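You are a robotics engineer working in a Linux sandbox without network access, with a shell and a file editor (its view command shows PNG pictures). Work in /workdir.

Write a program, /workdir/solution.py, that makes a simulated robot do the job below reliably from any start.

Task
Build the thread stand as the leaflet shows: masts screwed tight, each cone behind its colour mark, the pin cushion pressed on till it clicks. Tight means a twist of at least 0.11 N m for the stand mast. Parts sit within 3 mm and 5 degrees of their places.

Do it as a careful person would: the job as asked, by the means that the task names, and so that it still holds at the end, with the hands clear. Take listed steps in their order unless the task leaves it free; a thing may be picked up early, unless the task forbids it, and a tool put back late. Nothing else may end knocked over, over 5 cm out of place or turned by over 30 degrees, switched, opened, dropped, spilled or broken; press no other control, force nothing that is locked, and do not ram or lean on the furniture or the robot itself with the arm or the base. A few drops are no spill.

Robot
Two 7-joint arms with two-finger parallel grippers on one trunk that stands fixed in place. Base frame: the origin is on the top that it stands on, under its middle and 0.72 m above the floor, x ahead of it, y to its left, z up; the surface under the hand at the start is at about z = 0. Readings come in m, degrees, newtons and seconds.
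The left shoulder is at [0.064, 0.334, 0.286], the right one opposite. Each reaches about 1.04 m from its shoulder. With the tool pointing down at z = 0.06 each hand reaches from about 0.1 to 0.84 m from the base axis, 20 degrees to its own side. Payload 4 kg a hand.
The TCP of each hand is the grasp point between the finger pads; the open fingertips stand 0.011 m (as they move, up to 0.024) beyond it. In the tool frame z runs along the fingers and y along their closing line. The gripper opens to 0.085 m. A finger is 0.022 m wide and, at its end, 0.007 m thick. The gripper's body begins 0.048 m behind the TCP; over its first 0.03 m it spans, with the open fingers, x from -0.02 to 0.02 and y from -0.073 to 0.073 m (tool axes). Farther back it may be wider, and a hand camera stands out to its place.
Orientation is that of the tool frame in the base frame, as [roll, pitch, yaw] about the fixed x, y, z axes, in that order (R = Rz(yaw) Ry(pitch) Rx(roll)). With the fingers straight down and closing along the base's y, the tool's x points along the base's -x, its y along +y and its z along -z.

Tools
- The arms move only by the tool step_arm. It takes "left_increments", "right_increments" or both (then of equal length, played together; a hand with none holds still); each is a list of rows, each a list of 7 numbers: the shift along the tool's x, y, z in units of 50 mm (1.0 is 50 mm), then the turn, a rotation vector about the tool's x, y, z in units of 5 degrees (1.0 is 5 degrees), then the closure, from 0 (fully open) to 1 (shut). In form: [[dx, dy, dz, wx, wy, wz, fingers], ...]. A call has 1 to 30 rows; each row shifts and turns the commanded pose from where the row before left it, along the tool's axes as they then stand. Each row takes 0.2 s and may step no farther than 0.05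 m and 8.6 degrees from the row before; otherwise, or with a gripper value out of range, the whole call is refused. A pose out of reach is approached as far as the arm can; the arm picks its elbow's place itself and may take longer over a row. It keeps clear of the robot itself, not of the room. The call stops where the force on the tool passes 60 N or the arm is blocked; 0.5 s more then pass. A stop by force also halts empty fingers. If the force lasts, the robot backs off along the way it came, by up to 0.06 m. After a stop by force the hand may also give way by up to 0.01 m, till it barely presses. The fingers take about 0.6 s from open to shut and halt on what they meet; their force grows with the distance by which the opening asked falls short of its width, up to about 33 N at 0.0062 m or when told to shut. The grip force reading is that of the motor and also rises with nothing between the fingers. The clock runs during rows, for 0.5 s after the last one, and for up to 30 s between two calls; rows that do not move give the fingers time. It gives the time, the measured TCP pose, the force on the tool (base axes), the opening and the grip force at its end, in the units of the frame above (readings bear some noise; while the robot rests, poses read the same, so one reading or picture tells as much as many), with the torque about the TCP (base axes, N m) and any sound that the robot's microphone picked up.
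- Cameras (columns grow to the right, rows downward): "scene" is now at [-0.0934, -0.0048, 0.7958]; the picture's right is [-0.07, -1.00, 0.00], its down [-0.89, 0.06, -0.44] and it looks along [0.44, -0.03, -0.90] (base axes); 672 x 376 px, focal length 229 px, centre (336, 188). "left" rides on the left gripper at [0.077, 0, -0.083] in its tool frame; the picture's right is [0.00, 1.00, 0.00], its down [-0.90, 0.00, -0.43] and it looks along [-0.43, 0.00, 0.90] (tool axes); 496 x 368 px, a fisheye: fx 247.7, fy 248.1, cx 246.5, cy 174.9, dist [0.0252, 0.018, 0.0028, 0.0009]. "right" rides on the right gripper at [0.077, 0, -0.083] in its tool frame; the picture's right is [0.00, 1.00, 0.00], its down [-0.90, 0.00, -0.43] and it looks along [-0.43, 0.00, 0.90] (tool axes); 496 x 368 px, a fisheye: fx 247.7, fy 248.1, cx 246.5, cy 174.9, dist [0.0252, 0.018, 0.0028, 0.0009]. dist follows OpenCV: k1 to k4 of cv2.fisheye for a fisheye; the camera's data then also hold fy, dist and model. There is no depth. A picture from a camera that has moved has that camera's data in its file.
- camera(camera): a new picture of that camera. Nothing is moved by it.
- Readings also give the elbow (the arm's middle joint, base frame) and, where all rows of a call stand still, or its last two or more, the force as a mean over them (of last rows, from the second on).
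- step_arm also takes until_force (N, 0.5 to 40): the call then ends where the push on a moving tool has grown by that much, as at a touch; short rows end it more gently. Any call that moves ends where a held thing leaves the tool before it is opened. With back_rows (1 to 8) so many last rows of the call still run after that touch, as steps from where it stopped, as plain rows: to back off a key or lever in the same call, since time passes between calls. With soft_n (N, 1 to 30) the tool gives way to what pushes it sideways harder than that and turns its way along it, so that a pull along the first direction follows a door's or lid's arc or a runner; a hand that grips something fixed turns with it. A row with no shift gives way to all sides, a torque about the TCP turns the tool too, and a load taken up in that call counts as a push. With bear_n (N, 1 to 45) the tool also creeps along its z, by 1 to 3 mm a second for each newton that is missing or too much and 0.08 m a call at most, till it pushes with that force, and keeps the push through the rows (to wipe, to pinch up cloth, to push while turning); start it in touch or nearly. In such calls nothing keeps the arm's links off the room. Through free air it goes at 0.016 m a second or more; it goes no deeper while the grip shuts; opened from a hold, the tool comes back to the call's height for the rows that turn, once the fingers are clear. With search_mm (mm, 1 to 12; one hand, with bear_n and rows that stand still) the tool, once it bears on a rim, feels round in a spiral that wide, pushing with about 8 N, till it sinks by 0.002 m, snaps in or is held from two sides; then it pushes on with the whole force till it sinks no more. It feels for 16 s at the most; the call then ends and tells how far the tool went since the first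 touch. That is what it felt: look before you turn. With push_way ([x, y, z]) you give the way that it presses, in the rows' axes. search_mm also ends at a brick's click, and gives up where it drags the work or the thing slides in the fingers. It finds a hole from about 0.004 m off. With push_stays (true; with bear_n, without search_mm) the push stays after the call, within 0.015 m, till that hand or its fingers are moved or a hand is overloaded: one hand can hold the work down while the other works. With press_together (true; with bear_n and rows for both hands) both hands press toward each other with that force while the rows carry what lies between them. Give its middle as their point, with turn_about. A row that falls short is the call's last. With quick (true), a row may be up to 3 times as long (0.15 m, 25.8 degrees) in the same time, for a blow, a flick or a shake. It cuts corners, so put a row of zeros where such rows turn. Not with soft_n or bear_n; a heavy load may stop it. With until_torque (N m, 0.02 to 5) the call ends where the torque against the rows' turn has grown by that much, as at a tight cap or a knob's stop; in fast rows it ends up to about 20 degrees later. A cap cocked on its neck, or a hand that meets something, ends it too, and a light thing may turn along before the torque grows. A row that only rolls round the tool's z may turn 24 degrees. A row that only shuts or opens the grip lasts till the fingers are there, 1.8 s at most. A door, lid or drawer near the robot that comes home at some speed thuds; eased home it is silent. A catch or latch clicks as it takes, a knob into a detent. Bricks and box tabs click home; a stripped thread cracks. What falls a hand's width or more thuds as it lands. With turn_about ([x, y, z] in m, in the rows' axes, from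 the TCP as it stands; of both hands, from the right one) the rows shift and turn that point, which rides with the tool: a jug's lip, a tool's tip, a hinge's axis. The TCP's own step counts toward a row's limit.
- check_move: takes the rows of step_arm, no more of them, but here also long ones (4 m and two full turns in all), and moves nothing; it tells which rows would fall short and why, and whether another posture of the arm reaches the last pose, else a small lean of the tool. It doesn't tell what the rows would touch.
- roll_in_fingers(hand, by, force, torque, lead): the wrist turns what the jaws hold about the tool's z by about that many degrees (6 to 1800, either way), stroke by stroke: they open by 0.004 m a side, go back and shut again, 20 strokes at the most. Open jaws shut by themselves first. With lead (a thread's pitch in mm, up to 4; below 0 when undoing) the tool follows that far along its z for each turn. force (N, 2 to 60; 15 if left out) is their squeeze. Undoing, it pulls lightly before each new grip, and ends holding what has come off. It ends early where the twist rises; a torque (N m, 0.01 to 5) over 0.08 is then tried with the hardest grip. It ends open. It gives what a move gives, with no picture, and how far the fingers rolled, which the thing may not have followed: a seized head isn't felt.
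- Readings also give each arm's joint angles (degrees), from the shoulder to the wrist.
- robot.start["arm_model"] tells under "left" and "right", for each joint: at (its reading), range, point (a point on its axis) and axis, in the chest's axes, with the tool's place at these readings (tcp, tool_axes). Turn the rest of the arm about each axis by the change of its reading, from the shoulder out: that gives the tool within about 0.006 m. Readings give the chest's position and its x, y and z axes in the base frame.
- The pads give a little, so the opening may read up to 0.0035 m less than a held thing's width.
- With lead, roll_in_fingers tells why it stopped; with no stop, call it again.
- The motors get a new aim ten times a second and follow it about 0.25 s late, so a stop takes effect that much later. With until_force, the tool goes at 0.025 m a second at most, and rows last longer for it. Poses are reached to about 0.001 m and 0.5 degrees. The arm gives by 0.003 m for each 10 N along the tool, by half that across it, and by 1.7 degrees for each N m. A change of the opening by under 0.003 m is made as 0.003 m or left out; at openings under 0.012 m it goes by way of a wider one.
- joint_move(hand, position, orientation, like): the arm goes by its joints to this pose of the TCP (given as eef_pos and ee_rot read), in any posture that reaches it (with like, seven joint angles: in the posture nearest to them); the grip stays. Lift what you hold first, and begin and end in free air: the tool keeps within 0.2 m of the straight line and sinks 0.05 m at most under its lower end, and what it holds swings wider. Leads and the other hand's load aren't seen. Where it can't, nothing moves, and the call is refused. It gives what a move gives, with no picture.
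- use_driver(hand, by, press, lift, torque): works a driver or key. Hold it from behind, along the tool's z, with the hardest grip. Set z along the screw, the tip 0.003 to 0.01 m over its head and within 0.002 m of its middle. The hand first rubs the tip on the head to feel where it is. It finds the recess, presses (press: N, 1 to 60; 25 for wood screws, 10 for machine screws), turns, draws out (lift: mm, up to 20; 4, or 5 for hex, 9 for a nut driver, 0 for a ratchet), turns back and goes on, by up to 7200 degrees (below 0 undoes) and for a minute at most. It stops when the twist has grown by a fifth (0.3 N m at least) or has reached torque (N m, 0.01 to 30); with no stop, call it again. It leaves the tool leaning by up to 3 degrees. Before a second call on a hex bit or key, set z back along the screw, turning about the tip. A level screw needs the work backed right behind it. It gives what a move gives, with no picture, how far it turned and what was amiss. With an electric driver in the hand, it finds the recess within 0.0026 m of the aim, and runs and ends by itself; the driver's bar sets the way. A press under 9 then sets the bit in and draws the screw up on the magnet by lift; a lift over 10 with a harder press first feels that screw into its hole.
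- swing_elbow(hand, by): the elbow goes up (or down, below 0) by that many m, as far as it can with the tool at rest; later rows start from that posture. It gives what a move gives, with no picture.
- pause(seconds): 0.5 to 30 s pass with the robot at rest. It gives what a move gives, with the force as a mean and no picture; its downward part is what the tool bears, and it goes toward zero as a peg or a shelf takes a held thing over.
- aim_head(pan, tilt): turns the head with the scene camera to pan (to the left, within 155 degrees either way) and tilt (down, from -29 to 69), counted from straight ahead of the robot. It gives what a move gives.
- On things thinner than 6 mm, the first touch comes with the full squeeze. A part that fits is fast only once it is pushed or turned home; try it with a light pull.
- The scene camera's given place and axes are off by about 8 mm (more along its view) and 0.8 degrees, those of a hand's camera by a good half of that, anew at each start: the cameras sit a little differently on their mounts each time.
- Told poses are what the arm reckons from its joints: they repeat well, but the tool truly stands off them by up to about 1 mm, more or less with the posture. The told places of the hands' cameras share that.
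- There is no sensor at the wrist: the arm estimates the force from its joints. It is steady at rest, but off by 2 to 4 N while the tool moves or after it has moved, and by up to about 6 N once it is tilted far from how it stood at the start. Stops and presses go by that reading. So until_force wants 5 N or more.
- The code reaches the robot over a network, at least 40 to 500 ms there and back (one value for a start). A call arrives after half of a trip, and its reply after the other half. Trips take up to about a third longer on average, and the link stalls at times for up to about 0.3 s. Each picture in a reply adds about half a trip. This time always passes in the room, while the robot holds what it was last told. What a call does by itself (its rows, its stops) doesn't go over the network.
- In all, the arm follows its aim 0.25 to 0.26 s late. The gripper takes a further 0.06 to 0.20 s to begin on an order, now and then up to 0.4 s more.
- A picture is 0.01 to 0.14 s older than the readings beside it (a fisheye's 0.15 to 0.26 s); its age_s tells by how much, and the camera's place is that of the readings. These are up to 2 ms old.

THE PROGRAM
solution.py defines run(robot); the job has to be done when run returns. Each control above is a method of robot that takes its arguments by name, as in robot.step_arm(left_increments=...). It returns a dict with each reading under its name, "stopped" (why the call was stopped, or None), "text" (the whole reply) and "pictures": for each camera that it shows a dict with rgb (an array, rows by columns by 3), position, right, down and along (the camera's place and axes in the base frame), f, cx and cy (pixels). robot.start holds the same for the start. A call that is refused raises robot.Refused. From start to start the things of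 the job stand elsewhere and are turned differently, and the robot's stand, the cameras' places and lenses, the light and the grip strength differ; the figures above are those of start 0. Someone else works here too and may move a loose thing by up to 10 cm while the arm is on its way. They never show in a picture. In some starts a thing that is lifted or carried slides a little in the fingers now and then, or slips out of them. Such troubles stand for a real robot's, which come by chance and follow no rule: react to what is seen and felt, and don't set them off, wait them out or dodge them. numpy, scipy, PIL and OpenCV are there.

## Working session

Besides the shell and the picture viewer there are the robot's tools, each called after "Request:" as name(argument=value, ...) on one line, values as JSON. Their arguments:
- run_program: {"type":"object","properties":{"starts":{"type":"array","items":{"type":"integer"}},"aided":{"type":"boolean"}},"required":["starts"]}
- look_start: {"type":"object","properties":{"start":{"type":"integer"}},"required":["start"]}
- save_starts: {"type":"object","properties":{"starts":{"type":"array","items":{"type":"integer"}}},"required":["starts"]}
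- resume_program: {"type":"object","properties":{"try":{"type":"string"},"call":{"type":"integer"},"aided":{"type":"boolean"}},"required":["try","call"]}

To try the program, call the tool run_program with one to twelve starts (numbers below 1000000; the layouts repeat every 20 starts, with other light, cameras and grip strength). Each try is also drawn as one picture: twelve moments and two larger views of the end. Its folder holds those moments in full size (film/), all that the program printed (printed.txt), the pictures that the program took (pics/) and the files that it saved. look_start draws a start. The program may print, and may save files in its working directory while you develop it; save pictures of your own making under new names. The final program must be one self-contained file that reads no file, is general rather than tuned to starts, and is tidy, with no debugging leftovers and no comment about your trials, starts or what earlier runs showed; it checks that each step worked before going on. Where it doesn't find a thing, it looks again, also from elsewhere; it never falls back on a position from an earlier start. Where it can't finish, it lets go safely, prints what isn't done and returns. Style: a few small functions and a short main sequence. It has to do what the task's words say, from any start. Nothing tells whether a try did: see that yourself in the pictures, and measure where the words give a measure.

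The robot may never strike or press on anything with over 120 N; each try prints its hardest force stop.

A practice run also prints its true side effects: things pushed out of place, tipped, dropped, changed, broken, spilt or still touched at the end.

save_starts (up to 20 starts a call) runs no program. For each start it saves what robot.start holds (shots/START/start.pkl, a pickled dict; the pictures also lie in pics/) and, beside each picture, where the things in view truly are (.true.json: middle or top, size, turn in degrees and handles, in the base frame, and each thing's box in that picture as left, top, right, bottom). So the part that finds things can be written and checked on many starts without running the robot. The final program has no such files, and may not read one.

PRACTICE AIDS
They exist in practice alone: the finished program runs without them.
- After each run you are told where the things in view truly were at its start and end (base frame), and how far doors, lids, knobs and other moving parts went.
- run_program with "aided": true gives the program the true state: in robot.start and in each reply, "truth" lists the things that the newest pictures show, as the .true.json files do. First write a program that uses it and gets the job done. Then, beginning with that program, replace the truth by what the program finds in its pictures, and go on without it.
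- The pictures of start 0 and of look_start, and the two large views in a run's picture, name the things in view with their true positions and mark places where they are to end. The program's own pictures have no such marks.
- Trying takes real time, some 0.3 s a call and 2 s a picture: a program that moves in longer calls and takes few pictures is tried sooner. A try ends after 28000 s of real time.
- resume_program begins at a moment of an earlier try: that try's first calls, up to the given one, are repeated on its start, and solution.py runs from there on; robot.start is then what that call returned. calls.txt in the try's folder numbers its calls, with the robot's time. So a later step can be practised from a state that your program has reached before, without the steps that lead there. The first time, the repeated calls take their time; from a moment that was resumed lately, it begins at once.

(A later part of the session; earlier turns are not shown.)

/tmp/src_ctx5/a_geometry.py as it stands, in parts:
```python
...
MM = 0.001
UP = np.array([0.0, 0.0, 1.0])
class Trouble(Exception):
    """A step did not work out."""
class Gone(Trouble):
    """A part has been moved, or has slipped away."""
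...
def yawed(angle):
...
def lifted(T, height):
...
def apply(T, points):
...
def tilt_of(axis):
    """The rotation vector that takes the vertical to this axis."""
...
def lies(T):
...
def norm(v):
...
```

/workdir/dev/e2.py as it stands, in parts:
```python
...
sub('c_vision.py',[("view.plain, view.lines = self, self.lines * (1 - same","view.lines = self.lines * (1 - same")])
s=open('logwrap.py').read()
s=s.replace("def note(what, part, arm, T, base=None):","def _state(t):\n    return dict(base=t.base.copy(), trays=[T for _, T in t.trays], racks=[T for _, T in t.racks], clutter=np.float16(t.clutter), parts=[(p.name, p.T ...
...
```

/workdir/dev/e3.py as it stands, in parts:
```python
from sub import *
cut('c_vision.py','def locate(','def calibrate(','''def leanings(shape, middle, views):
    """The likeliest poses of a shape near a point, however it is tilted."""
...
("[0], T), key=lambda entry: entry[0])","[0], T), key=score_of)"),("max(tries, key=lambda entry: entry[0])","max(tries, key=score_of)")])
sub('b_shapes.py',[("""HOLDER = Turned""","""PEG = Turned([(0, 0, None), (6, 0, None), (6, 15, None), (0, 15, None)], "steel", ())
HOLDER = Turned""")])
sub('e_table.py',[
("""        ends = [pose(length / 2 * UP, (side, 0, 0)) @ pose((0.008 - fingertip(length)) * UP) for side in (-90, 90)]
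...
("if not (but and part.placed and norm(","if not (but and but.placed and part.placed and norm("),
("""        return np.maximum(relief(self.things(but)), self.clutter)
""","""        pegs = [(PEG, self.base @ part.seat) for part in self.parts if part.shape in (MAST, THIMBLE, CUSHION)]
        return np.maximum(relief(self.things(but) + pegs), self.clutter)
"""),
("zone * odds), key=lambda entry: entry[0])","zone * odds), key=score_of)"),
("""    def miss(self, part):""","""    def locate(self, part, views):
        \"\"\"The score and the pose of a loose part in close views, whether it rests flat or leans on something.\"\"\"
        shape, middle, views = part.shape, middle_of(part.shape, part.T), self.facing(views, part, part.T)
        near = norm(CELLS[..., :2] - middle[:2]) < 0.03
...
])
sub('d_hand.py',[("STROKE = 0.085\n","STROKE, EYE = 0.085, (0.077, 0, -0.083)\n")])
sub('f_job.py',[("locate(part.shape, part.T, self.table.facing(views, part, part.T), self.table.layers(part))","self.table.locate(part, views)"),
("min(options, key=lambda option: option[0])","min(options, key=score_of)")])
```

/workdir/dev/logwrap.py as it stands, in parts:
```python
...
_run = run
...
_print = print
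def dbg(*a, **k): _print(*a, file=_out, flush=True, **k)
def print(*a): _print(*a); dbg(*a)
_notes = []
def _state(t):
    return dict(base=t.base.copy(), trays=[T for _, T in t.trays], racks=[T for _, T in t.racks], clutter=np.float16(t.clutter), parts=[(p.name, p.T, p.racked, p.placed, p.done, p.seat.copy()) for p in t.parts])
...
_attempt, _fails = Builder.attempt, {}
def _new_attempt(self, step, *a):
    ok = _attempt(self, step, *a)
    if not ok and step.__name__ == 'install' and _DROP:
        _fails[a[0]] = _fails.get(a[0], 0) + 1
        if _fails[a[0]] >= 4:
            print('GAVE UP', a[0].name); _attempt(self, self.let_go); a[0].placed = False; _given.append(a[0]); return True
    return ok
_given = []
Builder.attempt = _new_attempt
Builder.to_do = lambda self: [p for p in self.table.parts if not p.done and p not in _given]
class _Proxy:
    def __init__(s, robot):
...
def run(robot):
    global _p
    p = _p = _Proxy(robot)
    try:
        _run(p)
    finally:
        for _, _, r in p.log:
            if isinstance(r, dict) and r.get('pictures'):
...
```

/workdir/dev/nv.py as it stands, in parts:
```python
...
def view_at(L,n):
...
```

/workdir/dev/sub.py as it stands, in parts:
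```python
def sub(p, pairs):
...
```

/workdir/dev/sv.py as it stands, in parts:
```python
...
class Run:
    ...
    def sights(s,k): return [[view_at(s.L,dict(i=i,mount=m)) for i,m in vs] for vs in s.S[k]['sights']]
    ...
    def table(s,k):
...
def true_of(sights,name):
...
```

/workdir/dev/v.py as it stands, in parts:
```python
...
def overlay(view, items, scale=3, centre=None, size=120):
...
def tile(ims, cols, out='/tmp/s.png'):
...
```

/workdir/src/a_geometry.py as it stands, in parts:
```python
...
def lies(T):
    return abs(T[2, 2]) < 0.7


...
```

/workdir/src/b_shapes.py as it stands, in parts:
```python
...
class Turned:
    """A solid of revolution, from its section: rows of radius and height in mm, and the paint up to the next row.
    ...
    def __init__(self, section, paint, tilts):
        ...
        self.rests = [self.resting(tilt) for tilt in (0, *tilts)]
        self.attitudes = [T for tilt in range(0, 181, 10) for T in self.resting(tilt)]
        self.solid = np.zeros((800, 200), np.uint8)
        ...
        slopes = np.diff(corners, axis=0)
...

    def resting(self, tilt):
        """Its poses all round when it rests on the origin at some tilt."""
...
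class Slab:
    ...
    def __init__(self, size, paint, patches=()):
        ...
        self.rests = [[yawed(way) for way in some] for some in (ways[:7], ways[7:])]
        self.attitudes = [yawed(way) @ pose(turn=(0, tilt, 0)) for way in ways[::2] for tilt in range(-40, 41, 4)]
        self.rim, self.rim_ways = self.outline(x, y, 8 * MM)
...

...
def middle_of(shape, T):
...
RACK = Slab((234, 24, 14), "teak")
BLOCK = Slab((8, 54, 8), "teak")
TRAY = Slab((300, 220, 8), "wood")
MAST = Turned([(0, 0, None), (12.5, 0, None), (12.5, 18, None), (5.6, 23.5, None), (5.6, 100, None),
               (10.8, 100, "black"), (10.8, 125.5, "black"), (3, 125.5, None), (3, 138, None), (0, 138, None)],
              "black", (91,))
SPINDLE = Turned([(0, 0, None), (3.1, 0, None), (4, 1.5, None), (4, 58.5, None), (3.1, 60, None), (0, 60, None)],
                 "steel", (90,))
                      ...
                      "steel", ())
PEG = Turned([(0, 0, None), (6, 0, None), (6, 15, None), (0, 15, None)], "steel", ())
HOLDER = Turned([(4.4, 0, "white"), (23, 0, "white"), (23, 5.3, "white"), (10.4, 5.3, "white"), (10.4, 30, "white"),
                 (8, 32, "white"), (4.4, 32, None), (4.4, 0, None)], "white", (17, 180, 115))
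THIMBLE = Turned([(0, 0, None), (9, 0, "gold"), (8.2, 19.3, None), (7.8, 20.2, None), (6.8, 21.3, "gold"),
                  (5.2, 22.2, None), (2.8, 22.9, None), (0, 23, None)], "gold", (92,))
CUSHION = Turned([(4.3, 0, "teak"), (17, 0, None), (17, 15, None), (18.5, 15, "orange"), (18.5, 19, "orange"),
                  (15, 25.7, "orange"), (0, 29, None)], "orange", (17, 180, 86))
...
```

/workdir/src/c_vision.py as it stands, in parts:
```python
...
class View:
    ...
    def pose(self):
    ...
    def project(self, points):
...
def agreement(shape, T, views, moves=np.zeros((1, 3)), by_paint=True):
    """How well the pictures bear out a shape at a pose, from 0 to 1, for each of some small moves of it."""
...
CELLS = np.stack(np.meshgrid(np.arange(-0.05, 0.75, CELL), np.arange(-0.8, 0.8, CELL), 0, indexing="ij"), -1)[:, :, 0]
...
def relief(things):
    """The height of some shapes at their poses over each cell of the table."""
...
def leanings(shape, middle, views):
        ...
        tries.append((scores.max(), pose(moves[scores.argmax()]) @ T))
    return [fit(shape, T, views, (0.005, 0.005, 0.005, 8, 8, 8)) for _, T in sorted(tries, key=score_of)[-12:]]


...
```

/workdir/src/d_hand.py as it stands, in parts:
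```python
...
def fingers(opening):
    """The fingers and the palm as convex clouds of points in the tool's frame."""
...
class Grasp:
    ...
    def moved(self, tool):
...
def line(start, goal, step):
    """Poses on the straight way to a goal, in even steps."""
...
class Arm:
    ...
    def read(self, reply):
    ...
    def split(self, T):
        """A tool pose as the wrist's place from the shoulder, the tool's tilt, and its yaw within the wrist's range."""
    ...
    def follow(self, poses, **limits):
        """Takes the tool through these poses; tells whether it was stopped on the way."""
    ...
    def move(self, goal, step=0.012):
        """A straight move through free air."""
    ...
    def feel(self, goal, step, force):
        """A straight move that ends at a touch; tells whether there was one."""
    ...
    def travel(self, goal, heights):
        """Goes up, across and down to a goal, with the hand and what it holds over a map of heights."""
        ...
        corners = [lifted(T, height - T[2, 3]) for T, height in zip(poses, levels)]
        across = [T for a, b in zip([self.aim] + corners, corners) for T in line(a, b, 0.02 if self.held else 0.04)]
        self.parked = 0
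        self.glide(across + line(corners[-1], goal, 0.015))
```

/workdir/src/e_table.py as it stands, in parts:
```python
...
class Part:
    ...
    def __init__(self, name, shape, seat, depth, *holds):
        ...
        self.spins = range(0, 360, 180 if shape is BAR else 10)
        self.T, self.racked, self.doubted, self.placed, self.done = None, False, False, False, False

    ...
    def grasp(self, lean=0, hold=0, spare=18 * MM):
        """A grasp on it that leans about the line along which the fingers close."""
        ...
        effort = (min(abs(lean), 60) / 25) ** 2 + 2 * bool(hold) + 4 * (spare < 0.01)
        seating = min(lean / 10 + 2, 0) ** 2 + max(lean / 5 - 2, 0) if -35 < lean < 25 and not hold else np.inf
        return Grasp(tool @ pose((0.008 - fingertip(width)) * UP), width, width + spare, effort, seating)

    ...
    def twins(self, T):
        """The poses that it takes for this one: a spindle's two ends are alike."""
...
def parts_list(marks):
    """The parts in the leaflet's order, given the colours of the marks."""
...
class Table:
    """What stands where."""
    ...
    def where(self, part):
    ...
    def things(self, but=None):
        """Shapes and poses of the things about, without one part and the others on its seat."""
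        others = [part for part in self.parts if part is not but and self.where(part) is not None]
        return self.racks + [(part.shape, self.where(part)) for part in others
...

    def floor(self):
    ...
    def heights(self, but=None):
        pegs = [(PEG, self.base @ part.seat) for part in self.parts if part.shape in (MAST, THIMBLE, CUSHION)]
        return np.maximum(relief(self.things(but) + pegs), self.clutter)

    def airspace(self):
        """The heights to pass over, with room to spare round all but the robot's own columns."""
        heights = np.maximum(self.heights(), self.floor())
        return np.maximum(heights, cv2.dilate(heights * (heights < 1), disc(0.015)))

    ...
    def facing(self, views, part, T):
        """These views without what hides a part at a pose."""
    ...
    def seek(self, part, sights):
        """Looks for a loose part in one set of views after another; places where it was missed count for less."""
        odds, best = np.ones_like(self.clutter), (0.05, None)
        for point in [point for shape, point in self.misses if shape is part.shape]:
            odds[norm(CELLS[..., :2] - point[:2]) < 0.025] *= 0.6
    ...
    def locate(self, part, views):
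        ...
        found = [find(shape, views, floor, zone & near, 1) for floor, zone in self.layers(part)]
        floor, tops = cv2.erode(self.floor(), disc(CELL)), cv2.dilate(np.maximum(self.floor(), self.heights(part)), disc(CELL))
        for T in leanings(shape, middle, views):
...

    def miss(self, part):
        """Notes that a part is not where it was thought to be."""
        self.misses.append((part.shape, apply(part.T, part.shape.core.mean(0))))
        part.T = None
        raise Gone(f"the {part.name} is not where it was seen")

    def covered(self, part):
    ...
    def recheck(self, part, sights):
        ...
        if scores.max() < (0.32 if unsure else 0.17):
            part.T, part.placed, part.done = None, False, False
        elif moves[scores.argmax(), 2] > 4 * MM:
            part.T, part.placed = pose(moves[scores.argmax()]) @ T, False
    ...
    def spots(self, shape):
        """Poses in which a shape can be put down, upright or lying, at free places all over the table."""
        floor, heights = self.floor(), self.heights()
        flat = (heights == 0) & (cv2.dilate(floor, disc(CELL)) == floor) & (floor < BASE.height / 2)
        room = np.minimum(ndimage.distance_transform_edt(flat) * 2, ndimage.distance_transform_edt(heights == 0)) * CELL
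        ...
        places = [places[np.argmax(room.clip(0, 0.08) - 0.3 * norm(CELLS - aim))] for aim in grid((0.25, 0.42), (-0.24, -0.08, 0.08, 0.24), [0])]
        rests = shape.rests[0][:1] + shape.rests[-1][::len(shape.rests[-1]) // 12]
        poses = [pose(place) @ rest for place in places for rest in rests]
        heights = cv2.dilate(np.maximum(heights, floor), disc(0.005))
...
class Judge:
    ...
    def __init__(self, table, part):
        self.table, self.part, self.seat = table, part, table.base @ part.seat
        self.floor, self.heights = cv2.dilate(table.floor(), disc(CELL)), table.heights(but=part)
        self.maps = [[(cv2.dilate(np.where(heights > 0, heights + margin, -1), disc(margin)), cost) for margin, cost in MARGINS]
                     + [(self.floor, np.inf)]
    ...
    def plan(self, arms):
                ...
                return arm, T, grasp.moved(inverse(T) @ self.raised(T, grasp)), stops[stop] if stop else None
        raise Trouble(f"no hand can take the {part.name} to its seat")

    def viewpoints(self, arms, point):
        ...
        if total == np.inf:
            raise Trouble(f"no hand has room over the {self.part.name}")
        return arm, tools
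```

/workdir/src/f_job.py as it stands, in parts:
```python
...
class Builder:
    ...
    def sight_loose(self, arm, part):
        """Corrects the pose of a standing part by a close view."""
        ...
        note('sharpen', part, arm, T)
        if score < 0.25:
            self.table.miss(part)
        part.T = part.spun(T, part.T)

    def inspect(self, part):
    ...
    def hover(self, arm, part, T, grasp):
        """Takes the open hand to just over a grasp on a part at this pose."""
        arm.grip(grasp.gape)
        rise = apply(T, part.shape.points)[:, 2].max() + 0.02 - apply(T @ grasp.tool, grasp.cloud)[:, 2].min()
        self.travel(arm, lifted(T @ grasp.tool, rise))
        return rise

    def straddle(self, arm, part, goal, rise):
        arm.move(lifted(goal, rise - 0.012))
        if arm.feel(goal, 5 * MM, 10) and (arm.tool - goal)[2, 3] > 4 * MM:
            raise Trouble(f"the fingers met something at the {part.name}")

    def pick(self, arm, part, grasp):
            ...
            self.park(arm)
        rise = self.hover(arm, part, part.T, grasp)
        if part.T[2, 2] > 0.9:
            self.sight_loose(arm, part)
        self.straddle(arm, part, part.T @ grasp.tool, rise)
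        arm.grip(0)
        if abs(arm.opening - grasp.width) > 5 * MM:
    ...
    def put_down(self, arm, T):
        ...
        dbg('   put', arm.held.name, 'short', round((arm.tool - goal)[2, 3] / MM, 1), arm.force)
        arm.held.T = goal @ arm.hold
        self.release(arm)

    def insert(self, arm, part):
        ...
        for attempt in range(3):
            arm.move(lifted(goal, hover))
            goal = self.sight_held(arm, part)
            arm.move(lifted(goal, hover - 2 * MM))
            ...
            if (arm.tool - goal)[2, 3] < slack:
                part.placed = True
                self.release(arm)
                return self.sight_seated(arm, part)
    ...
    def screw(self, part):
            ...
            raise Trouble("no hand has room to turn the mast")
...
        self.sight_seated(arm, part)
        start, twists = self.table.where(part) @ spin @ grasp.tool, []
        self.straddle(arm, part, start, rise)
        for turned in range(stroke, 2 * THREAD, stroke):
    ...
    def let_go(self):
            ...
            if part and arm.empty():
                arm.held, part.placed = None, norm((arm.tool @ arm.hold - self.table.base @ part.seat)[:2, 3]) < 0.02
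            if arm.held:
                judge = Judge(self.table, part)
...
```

```bash
cd /workdir/dev && cat > ins.py <<'E'
"""inspection cases"""
from sv import *
def table_of(R,S):
    t=Table(R.arms); t.base=S['base']; t.trays=[(TRAY,T) for T in S['trays']]; t.racks=list(zip((RACK,BLOCK,BLOCK),S['racks'])); t.clutter=np.float32(S['clutter'])
    t.parts=parts_list([p[0].split()[0] for p in S['parts'][12:16]])
    for p,q in zip(t.parts,S['parts']): p.T,p.racked,p.placed,p.done,p.seat=q[1:6]
    return t
def cases(runs):
    for d in runs:
        R=Run(d)
        for n in R.N:
            if n['what']=='inspect':
                cams=[i for i in R.cams if i<=n['i']][-3:]
                views=[view_at(R.L,dict(i=i,mount=n['mount'])) for i in cams]
                t=table_of(R,n['table']); p=t.parts[n['index']]; c=middle_of(p.shape,n['T'])
                tr=sorted(true_of([views],p.name),key=lambda x:norm(np.array(x['centre'])-c))
                tr=tr[0] if tr and norm(np.array(tr[0]['centre'])-c)<0.05 else None
                yield d,n,t,p,views,tr
if __name__=='__main__':
    k=0
    for d,n,t,p,views,tr in cases(sys.argv[1:]):
        if k==0: print(tr)
        k+=1
        if tr is None: continue
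        e=(middle_of(p.shape,n['T'])-tr['centre'])*1000; vs=t.facing(views,p,n['T'])
        print(d[-2:],n['i'],p.name[-6:],'err',e.round(),'tilt',round(norm(tilt_of(n['T'][:3,2]))),'ztrue',np.int32(np.array(tr['foot_top_z'])*1000),'zfit',np.int32(np.percentile(apply(n['T'],p.shape.points)[:,2],(0,100))*1000+.5),'%.2f %.2f'%(agreement(p.shape,n['T'],vs)[0],agreement(p.shape,n['T'],vs,by_paint=False)[0]))
E
OMP_NUM_THREADS=1 python3 ins.py 018_start7 018_start8 | sed 's/\. / /g; s/\.\]/]/g; s/  */ /g'
```

```text
{'name': 'stand mast', 'centre': [0.419, -0.02, 0.012], 'size': [0.025, 0.025, 0.138], 'yaw': -106.0, 'tilt': 91, 'foot_top_z': [-0.003, 0.026]}
t7 110 mast err [ 1 1 -0] tilt 91 ztrue [-3 26] zfit [ 0 25] 0.40 0.48
t7 130 mast err [0 0 0] tilt 90 ztrue [-3 26] zfit [ 0 25] 0.38 0.49
t7 278 mast err [ 0 0 -3] tilt 81 ztrue [ 7 51] zfit [ 3 45] 0.28 0.35
t7 334 mast err [ 1 1 -5] tilt 81 ztrue [ 7 51] zfit [ 1 44] 0.29 0.35
t7 914 pindle err [-0 -0 0] tilt 0 ztrue [ 8 68] zfit [ 8 68] 0.60 0.60
t7 996 pindle err [-1 -0 -1] tilt 112 ztrue [ 0 30] zfit [ 0 28] 0.44 0.44
t7 1014 pindle err [-1 0 0] tilt 90 ztrue [-2 10] zfit [0 8] 0.47 0.47
t7 1093 holder err [ 0 0 -0] tilt 25 ztrue [ 6 59] zfit [ 8 50] 0.36 0.56
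t7 1176 holder err [-0 -0 0] tilt 0 ztrue [ 8 40] zfit [ 8 40] 0.38 0.72
t7 1264 holder err [-1 -1 0] tilt 118 ztrue [-20 48] zfit [ 0 42] 0.43 0.69
t7 1282 holder err [-1 0 0] tilt 117 ztrue [-20 48] zfit [ 0 42] 0.24 0.63
t7 1339 holder err [-1 0 1] tilt 115 ztrue [-20 48] zfit [ 0 43] 0.22 0.61
t7 1545 holder err [-1 -0 1] tilt 115 ztrue [-20 48] zfit [ 0 43] 0.22 0.60
t7 1694 himble err [-0 -0 -0] tilt 0 ztrue [ 8 31] zfit [ 8 31] 0.35 0.78
t7 1866 e cone err [ 1 1 -0] tilt 95 ztrue [ 7 69] zfit [18 62] 0.35 0.62
t7 1886 e cone err [-1 -1 1] tilt 94 ztrue [-5 57] zfit [ 7 51] 0.27 0.53
t7 1942 e cone err [-1 -1 1] tilt 94 ztrue [-5 57] zfit [ 7 51] 0.24 0.51
t7 2094 d cone err [-1 -0 0] tilt 0 ztrue [ 8 74] zfit [ 8 74] 0.51 0.66
t7 2177 m cone err [-0 -0 1] tilt 94 ztrue [-13 49] zfit [ 0 43] 0.34 0.55
t7 2267 n cone err [ 1 1 -0] tilt 95 ztrue [-5 57] zfit [ 6 50] 0.30 0.57
t7 2322 n cone err [ 1 1 -0] tilt 94 ztrue [-5 57] zfit [ 6 50] 0.30 0.55
t7 2342 n cone err [-1 -1 1] tilt 94 ztrue [-13 49] zfit [ 0 43] 0.34 0.59
t7 2427 n cone err [-1 -1 1] tilt 94 ztrue [-13 49] zfit [ 0 43] 0.35 0.57
t8 112 mast err [ 0 1 -0] tilt 0 ztrue [ 20 158] zfit [ 20 158] 0.41 0.58
t8 264 mast err [-0 1 -0] tilt 91 ztrue [-7 30] zfit [ 0 25] 0.33 0.43
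t8 409 pindle err [ 1 -1 -0] tilt 90 ztrue [18 30] zfit [19 28] 0.33 0.33
t8 507 pindle err [ 2 -4 0] tilt 90 ztrue [19 29] zfit [20 28] 0.26 0.26
t8 885 pindle err [-1 -0 0] tilt 90 ztrue [ 7 17] zfit [ 8 16] 0.43 0.43
t8 904 pindle err [ 0 1 -0] tilt 90 ztrue [ 7 17] zfit [ 8 16] 0.33 0.33
t8 962 pindle err [-1 -1 0] tilt 90 ztrue [ 7 17] zfit [ 8 16] 0.45 0.45
t8 1048 pindle err [-0 -1 -0] tilt 90 ztrue [ 6 18] zfit [ 8 16] 0.37 0.37
t8 1122 holder err [-1 -0 0] tilt 0 ztrue [ 8 40] zfit [ 8 40] 0.26 0.63
t8 1213 holder err [0 1 1] tilt 17 ztrue [18 65] zfit [20 59] 0.39 0.56
t8 1292 holder err [-1 -1 1] tilt 0 ztrue [ 8 40] zfit [ 9 41] 0.37 0.64
t8 1318 holder err [-0 -0 -0] tilt 21 ztrue [-3 48] zfit [ 0 41] 0.30 0.60
t8 1380 holder err [-0 -1 1] tilt 117 ztrue [-20 48] zfit [ 0 43] 0.39 0.65
t8 1401 holder err [-1 -1 1] tilt 118 ztrue [-12 56] zfit [ 7 50] 0.30 0.51
t8 1462 holder err [-1 -0 0] tilt 117 ztrue [-12 56] zfit [ 7 50] 0.28 0.55
t8 1547 holder err [-1 0 0] tilt 117 ztrue [-12 56] zfit [ 7 50] 0.30 0.57
t8 1564 holder err [-0 0 0] tilt 117 ztrue [-12 56] zfit [ 7 50] 0.21 0.61
t8 1632 himble err [-1 -1 -0] tilt 0 ztrue [20 43] zfit [20 43] 0.37 0.81
t8 1715 ushion err [ 0 -0 -1] tilt 20 ztrue [-2 43] zfit [ 0 36] 0.23 0.64
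t8 1919 e cone err [-1 -0 -0] tilt 95 ztrue [-13 49] zfit [-1 42] 0.30 0.61
t8 1939 e cone err [-0 0 1] tilt 94 ztrue [-5 57] zfit [ 7 51] 0.30 0.54
t8 2031 holder err [-1 0 1] tilt 15 ztrue [17 66] zfit [22 60] 0.48 0.62
t8 2128 pindle err [ 1 1 -0] tilt 90 ztrue [ 7 17] zfit [ 8 16] 0.44 0.44
t8 2316 holder err [0 0 0] tilt 0 ztrue [ 8 40] zfit [ 8 40] 0.34 0.65
t8 2386 holder err [ 0 -0 0] tilt 0 ztrue [ 8 40] zfit [ 8 40] 0.39 0.67
t8 2513 e cone err [0 0 0] tilt 1 ztrue [25 91] zfit [25 92] 0.36 0.67
t8 2572 e cone err [-1 -1 2] tilt 2 ztrue [25 91] zfit [27 94] 0.31 0.60
t8 2652 d cone err [-1 -1 -1] tilt 100 ztrue [-13 58] zfit [ 1 49] 0.42 0.63
t8 2673 d cone err [ 1 -0 1] tilt 94 ztrue [-13 49] zfit [ 0 43] 0.35 0.58
t8 2737 d cone err [1 0 1] tilt 94 ztrue [-13 49] zfit [ 0 43] 0.34 0.55
t8 2843 d cone err [ 0 -1 1] tilt 13 ztrue [18 96] zfit [23 93] 0.41 0.64
t8 2930 m cone err [-1 -2 1] tilt 0 ztrue [ 8 74] zfit [ 9 75] 0.41 0.59
t8 2994 m cone err [-1 -2 1] tilt 0 ztrue [ 8 74] zfit [ 9 75] 0.42 0.60
t8 3075 n cone err [-0 -2 1] tilt 94 ztrue [-5 57] zfit [ 7 51] 0.29 0.48
t8 3145 n cone err [-2 -0 -0] tilt 19 ztrue [ 5 86] zfit [10 81] 0.33 0.52
```

```bash
cd /workdir/dev && cat > t23.py <<'E'
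from ins import *
ims=[]; want=sys.argv[2].split(',')
for d,n,t,p,views,tr in cases(sys.argv[1].split(',')):
    if str(n['i']) in want or (want==['list'] and print(d,n['i'],p.name,(middle_of(p.shape,n['T'])*1000).round())):
        for v in views:
            im=overlay(v,[(p.shape,n['T'])],2,middle_of(p.shape,n['T']),int(sys.argv[3])); cv2.putText(im,'%d'%n['i'],(3,12),0,0.4,(0,255,255)); ims.append(im)
if ims: tile(ims,6)
E
OMP_NUM_THREADS=1 python3 t23.py 018_start7,018_start8 list | grep "spindle" | head -12
```

```text
018_start7 484 spindle [255. -72.  24.]
018_start7 541 spindle [ 269. -116.   24.]
018_start7 631 spindle [319. -47.  20.]
018_start7 703 spindle [309. -80.  21.]
018_start7 914 spindle [335. 269.  38.]
018_start7 996 spindle [338. 108.  14.]
018_start7 1014 spindle [407. -76.   4.]
018_start8 409 spindle [276. 103.  24.]
018_start8 507 spindle [278.  35.  24.]
018_start8 562 spindle [ -57. -413.   15.]
018_start8 885 spindle [393. 251.  12.]
018_start8 904 spindle [ 376. -233.   12.]
```

```bash
cd /workdir/dev && OMP_NUM_THREADS=1 python3 t23.py 018_start7,018_start8 484,541,631,703,409,507,278,904 130
```

```text
(no output)
```

View /tmp/s.png

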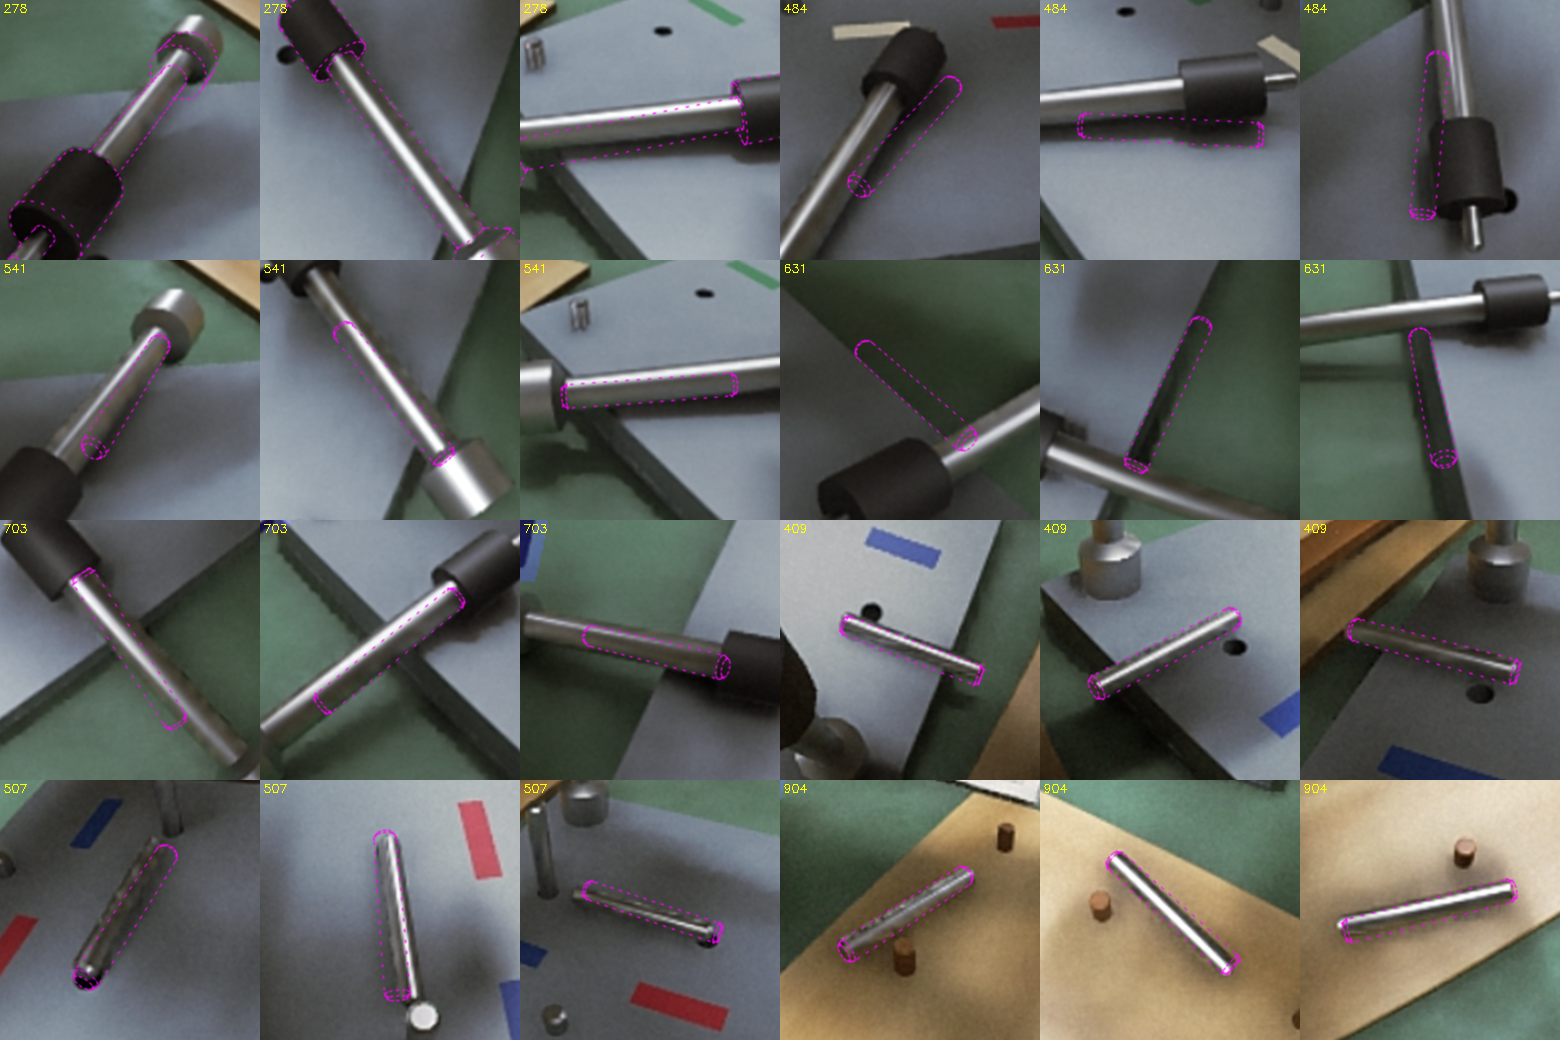

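```bash
cd /workdir/dev && cat > e4.py <<'E'
from sub import *
sub('a_geometry.py',[("return abs(T[2, 2]) < 0.7","return abs(T[2, 2]) < 0.9")])
sub('b_shapes.py',[("""PEG = Turned([(0, 0, None), (6, 0, None), (6, 15, None), (0, 15, None)], "steel", ())
""","""PEG = Turned([(0, 0, None), (5, 0, None), (5, 14, None), (0, 14, None)], "steel", ())
DOWELS = [(x, y, 8) for x in (30, 110) for y in (-71, 4, 74)]
"""),
("""        self.attitudes = [T for tilt""","""        self.tipped = self.resting(0.67 * np.degrees(np.arctan2(self.radius, 0.4 * self.height)))
        self.attitudes = [T for tilt"""),
("""        self.attitudes = [yawed(way)""","""        self.tipped = self.rests[0]
        self.attitudes = [yawed(way)"""),
])
sub('c_vision.py',[("(0.005, 0.005, 0.005, 8, 8, 8)) for _, T in sorted(tries, key=score_of)[-12:]]",
"(0.005, 0.005, 0.005, 8, 8, 8), reaches=np.geomspace(reach, 1, 10))\n            for (_, T), reach in itertools.product(sorted(tries, key=score_of)[-10:], (4, 9))]")])
sub('e_table.py',[
("self.T, self.racked, self.doubted, self.placed, self.done = None, False, False, False, False",
 "self.T, self.trace = None, None\n        self.racked = self.doubted = self.placed = self.done = False"),
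("""        seating = min(""","""        effort += np.inf if self.shape is HOLDER and abs(lean) > 90 and not hold else 0
        seating = min("""),
("""        \"\"\"Shapes and poses of the things about, without one part and the others on its seat.\"\"\"
        others = [part for part in self.parts if part is not but and self.where(part) is not None]
        return self.racks + [(part.shape, self.where(part)) for part in others
                             if not (but and but.placed and part.placed and norm((part.seat - but.seat)[:2, 3]) < MM)]
""","""        \"\"\"Shapes and poses of the things about, without one part and those that it is stacked with.\"\"\"
        own = None if but is None else self.where(but)
        things = [(part.shape, self.where(part)) for part in self.parts if part is not but and self.where(part) is not None]
        return self.racks + [(shape, T) for shape, T in things
                             if own is None or lies(own) or norm((T - own)[:2, 3]) > 0.01]
"""),
("""        pegs = [(PEG, self.base @ part.seat) for part in self.parts if part.shape in (MAST, THIMBLE, CUSHION)]
        return np.maximum(relief(self.things(but) + pegs), self.clutter)
""","""        return np.maximum(relief(self.things(but)), self.clutter)

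    def obstacles(self, but=None):
        \"\"\"The heights of the things about, with the pegs on the base and on the cones' tray.\"\"\"
        pegs = [self.base @ part.seat for part in self.parts if part.shape in (MAST, THIMBLE, CUSHION)]
        pegs += [T @ pose(np.multiply(dowel, MM)) for _, T in self.trays[1:] for dowel in DOWELS]
        return np.maximum(self.heights(but), relief([(PEG, T) for T in pegs]))
"""),
("heights = np.maximum(self.heights(), self.floor())\n        return np.maximum(heights, cv2","heights = np.maximum(self.obstacles(), self.floor())\n        return np.maximum(heights, cv2"),
("""places where it was missed count for less.\"\"\"
        odds, best = np.ones_like(self.clutter), (0.05, None)
""","""places far from its last trace, or where it was
        missed, count for less.\"\"\"
        odds, best = np.ones_like(self.clutter), (0.04, None)
        if part.trace is not None:
            odds /= 1 + (norm(CELLS[..., :2] - part.trace[:2]) / 0.22) ** 4
"""),
("np.maximum(self.floor(), self.heights(part))","np.maximum(self.floor(), self.obstacles(part))"),
("""    def miss(self, part):
        \"\"\"Notes that a part is not where it was thought to be.\"\"\"
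        self.misses.append((part.shape, apply(part.T, part.shape.core.mean(0))))
        part.T = None
        raise Gone(f"the {part.name} is not where it was seen")
""","""    def forget(self, part):
        \"\"\"Has a part looked for anew, first of all near where it was last known to be.\"\"\"
        part.trace = self.where(part)[:3, 3] if part.trace is None else part.trace
        part.T, part.placed, part.done = None, False, False

    def miss(self, part, why):
        \"\"\"Notes that a part is not to be had where it was thought to be.\"\"\"
        self.misses.append((part.shape, apply(part.T, part.shape.core.mean(0))))
        self.forget(part)
        raise Gone(why)
"""),
("""            part.T, part.placed, part.done = None, False, False
        elif""","""            self.forget(part)
        elif"""),
("""upright or lying, at free places all over the table.\"\"\"
        floor, heights = self.floor(), self.heights()
""","""upright, tipped or lying, at free places all over the table.\"\"\"
        floor, heights = self.floor(), self.obstacles()
"""),
("""        rests = shape.rests[0][:1] + shape.rests[-1][::len(shape.rests[-1]) // 12]
""","""        rests = shape.rests[0][:1] + [T for ring in (shape.tipped, shape.rests[-1]) for T in ring[::len(ring) // 9 + 1] if lies(T)]
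"""),
("table.heights(but=part)\n        self.maps","table.obstacles(but=part)\n        self.maps"),
("""        raise Trouble(f"no hand can take the {part.name} to its seat")""","""        self.table.miss(part, f"no hand can take the {part.name} to its seat")"""),
("""            raise Trouble(f"no hand has room over the {self.part.name}")""","""            self.table.miss(self.part, f"no hand can look at the {self.part.name}")"""),
])
sub('d_hand.py',[("line(a, b, 0.02 if self.held else 0.04)]","line(a, b, 0.02 if self.held or b[2, 3] < 0.2 else 0.04)]"),
("line(corners[-1], goal, 0.015))","line(corners[-1], goal, 0.012))")])
sub('f_job.py',[
("""        if score < 0.25:
            self.table.miss(part)
        part.T = part.spun""","""        if score < 0.25:
            self.table.miss(part, f"the {part.name} is not where it was seen")
        part.T = part.spun"""),
("""        if score < 0.25:
            self.table.miss(part)
        part.T, part.doubted = max(part.twins(T), key=lambda T: T[2, 2]), False
""","""        if score < (0.2 if part.shape is SPINDLE else 0.13):
            self.table.miss(part, f"the {part.name} is not where it was seen")
        part.T, part.doubted = max(part.twins(T), key=lambda T: T[2, 2]), False
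"""),
("""    def straddle(self, arm, part, goal, rise):
        arm.move(lifted(goal, rise - 0.012))
        if arm.feel(goal, 5 * MM, 10) and (arm.tool - goal)[2, 3] > 4 * MM:
            raise Trouble(f"the fingers met something at the {part.name}")
""","""    def straddle(self, arm, part, goal, back=0):
        \"\"\"Lowers the open fingers round a part; the last `back` metres go along the fingers.\"\"\"
        behind = goal @ pose(-back * UP)
        touched = arm.follow(line(arm.aim, behind, 5 * MM) + line(behind, goal, 5 * MM), until_force=10)
        if touched and norm((arm.tool - goal)[:3, 3]) > 4 * MM:
            raise Trouble(f"the fingers met something at the {part.name}")
"""),
("""        rise = apply(T, part.shape.points)[:, 2].max() + 0.02 - apply(T @ grasp.tool, grasp.cloud)[:, 2].min()
        self.travel(arm, lifted(T @ grasp.tool, rise))
        return rise
""","""        rise = apply(T, part.shape.points)[:, 2].max() + 0.02 - apply(T @ grasp.tool, grasp.cloud)[:, 2].min()
        self.travel(arm, lifted(T @ grasp.tool, max(rise, 0)))
"""),
("""        rise = self.hover(arm, part, part.T, grasp)
        if part.T[2, 2] > 0.9:
            self.sight_loose(arm, part)
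        self.straddle(arm, part, part.T @ grasp.tool, rise)
""","""        back = 0.035 * lies(part.T)
        self.hover(arm, part, part.T, grasp.moved(grasp.tool @ pose(-back * UP)))
        if not back:
            self.sight_loose(arm, part)
            arm.move(lifted(part.T @ grasp.tool, (arm.aim - part.T @ grasp.tool)[2, 3] - 0.012))
        self.straddle(arm, part, part.T @ grasp.tool, back)
"""),
("rise = self.hover(arm, part, self.table.where(part) @ spin, grasp)","self.hover(arm, part, self.table.where(part) @ spin, grasp)"),
("self.straddle(arm, part, start, rise)","self.straddle(arm, part, start)"),
("""        arm.held.T = goal @ arm.hold
""","""        arm.held.T, arm.held.trace = goal @ arm.hold, T[:3, 3]
"""),
("""            arm.move(lifted(goal, hover))
            goal = self""","""            if arm.feel(lifted(goal, hover), 5 * MM, 15):
                raise Trouble(f"something is in the way of the {part.name}")
            goal = self"""),
("""                part.placed = True
                self.release""","""                part.placed, part.trace = True, None
                self.release"""),
("""                arm.held, part.placed = None, norm((arm.tool @ arm.hold - self.table.base @ part.seat)[:2, 3]) < 0.02
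""","""                arm.held, part.trace = None, arm.tool[:3, 3]
                part.placed = norm((arm.tool @ arm.hold - self.table.base @ part.seat)[:2, 3]) < 0.02
"""),
])
s=open('logwrap.py').read()
s=s.replace("""        if _fails[a[0]] >= 4:
            print('GAVE UP', a[0].name); _attempt(self, self.let_go); a[0].placed = False; _given.append(a[0]); return True
""","""        if _fails[a[0]] >= 5:
            print('GAVE UP', a[0].name); _attempt(self, self.let_go); raise _Stop
""").replace("_given = []\n","class _Stop(Exception): pass\n").replace("Builder.to_do = lambda self: [p for p in self.table.parts if not p.done and p not in _given]\n","").replace("        _run(p)\n    finally:","        _run(p)\n    except _Stop:\n        pass\n    finally:")
s=s.replace("def print(*a): _print(*a); dbg(*a)","def print(*a):\n    dbg(*a)\n    if a[0] != 'Trouble:': _print(*a)")
open('logwrap.py','w').write(s)
E
python3 e4.py && cat > t24.py <<'E'
from ins import *
ims=[]
for d,k in (('018_start8',-1),('018_start7',-1),('017_start1',-1),('017_start2',-1)):
    R=Run(d); t=R.table(k); S=R.sights(k); T=t.trays[1][1]
    vs=sorted(sum(S,[]),key=lambda v:norm(v.project(apply(T,(0.07,0,0)))-(250,130)))[:2]
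    for v in vs: ims.append(overlay(v,[(TRAY,T)]+[(PEG,T@pose(np.array(x)*MM)) for x in DOWELS],2,apply(T,(0.07,0,0)),170))
tile(ims,4)
E
OMP_NUM_THREADS=1 python3 t24.py
```

```text
(no output)
```

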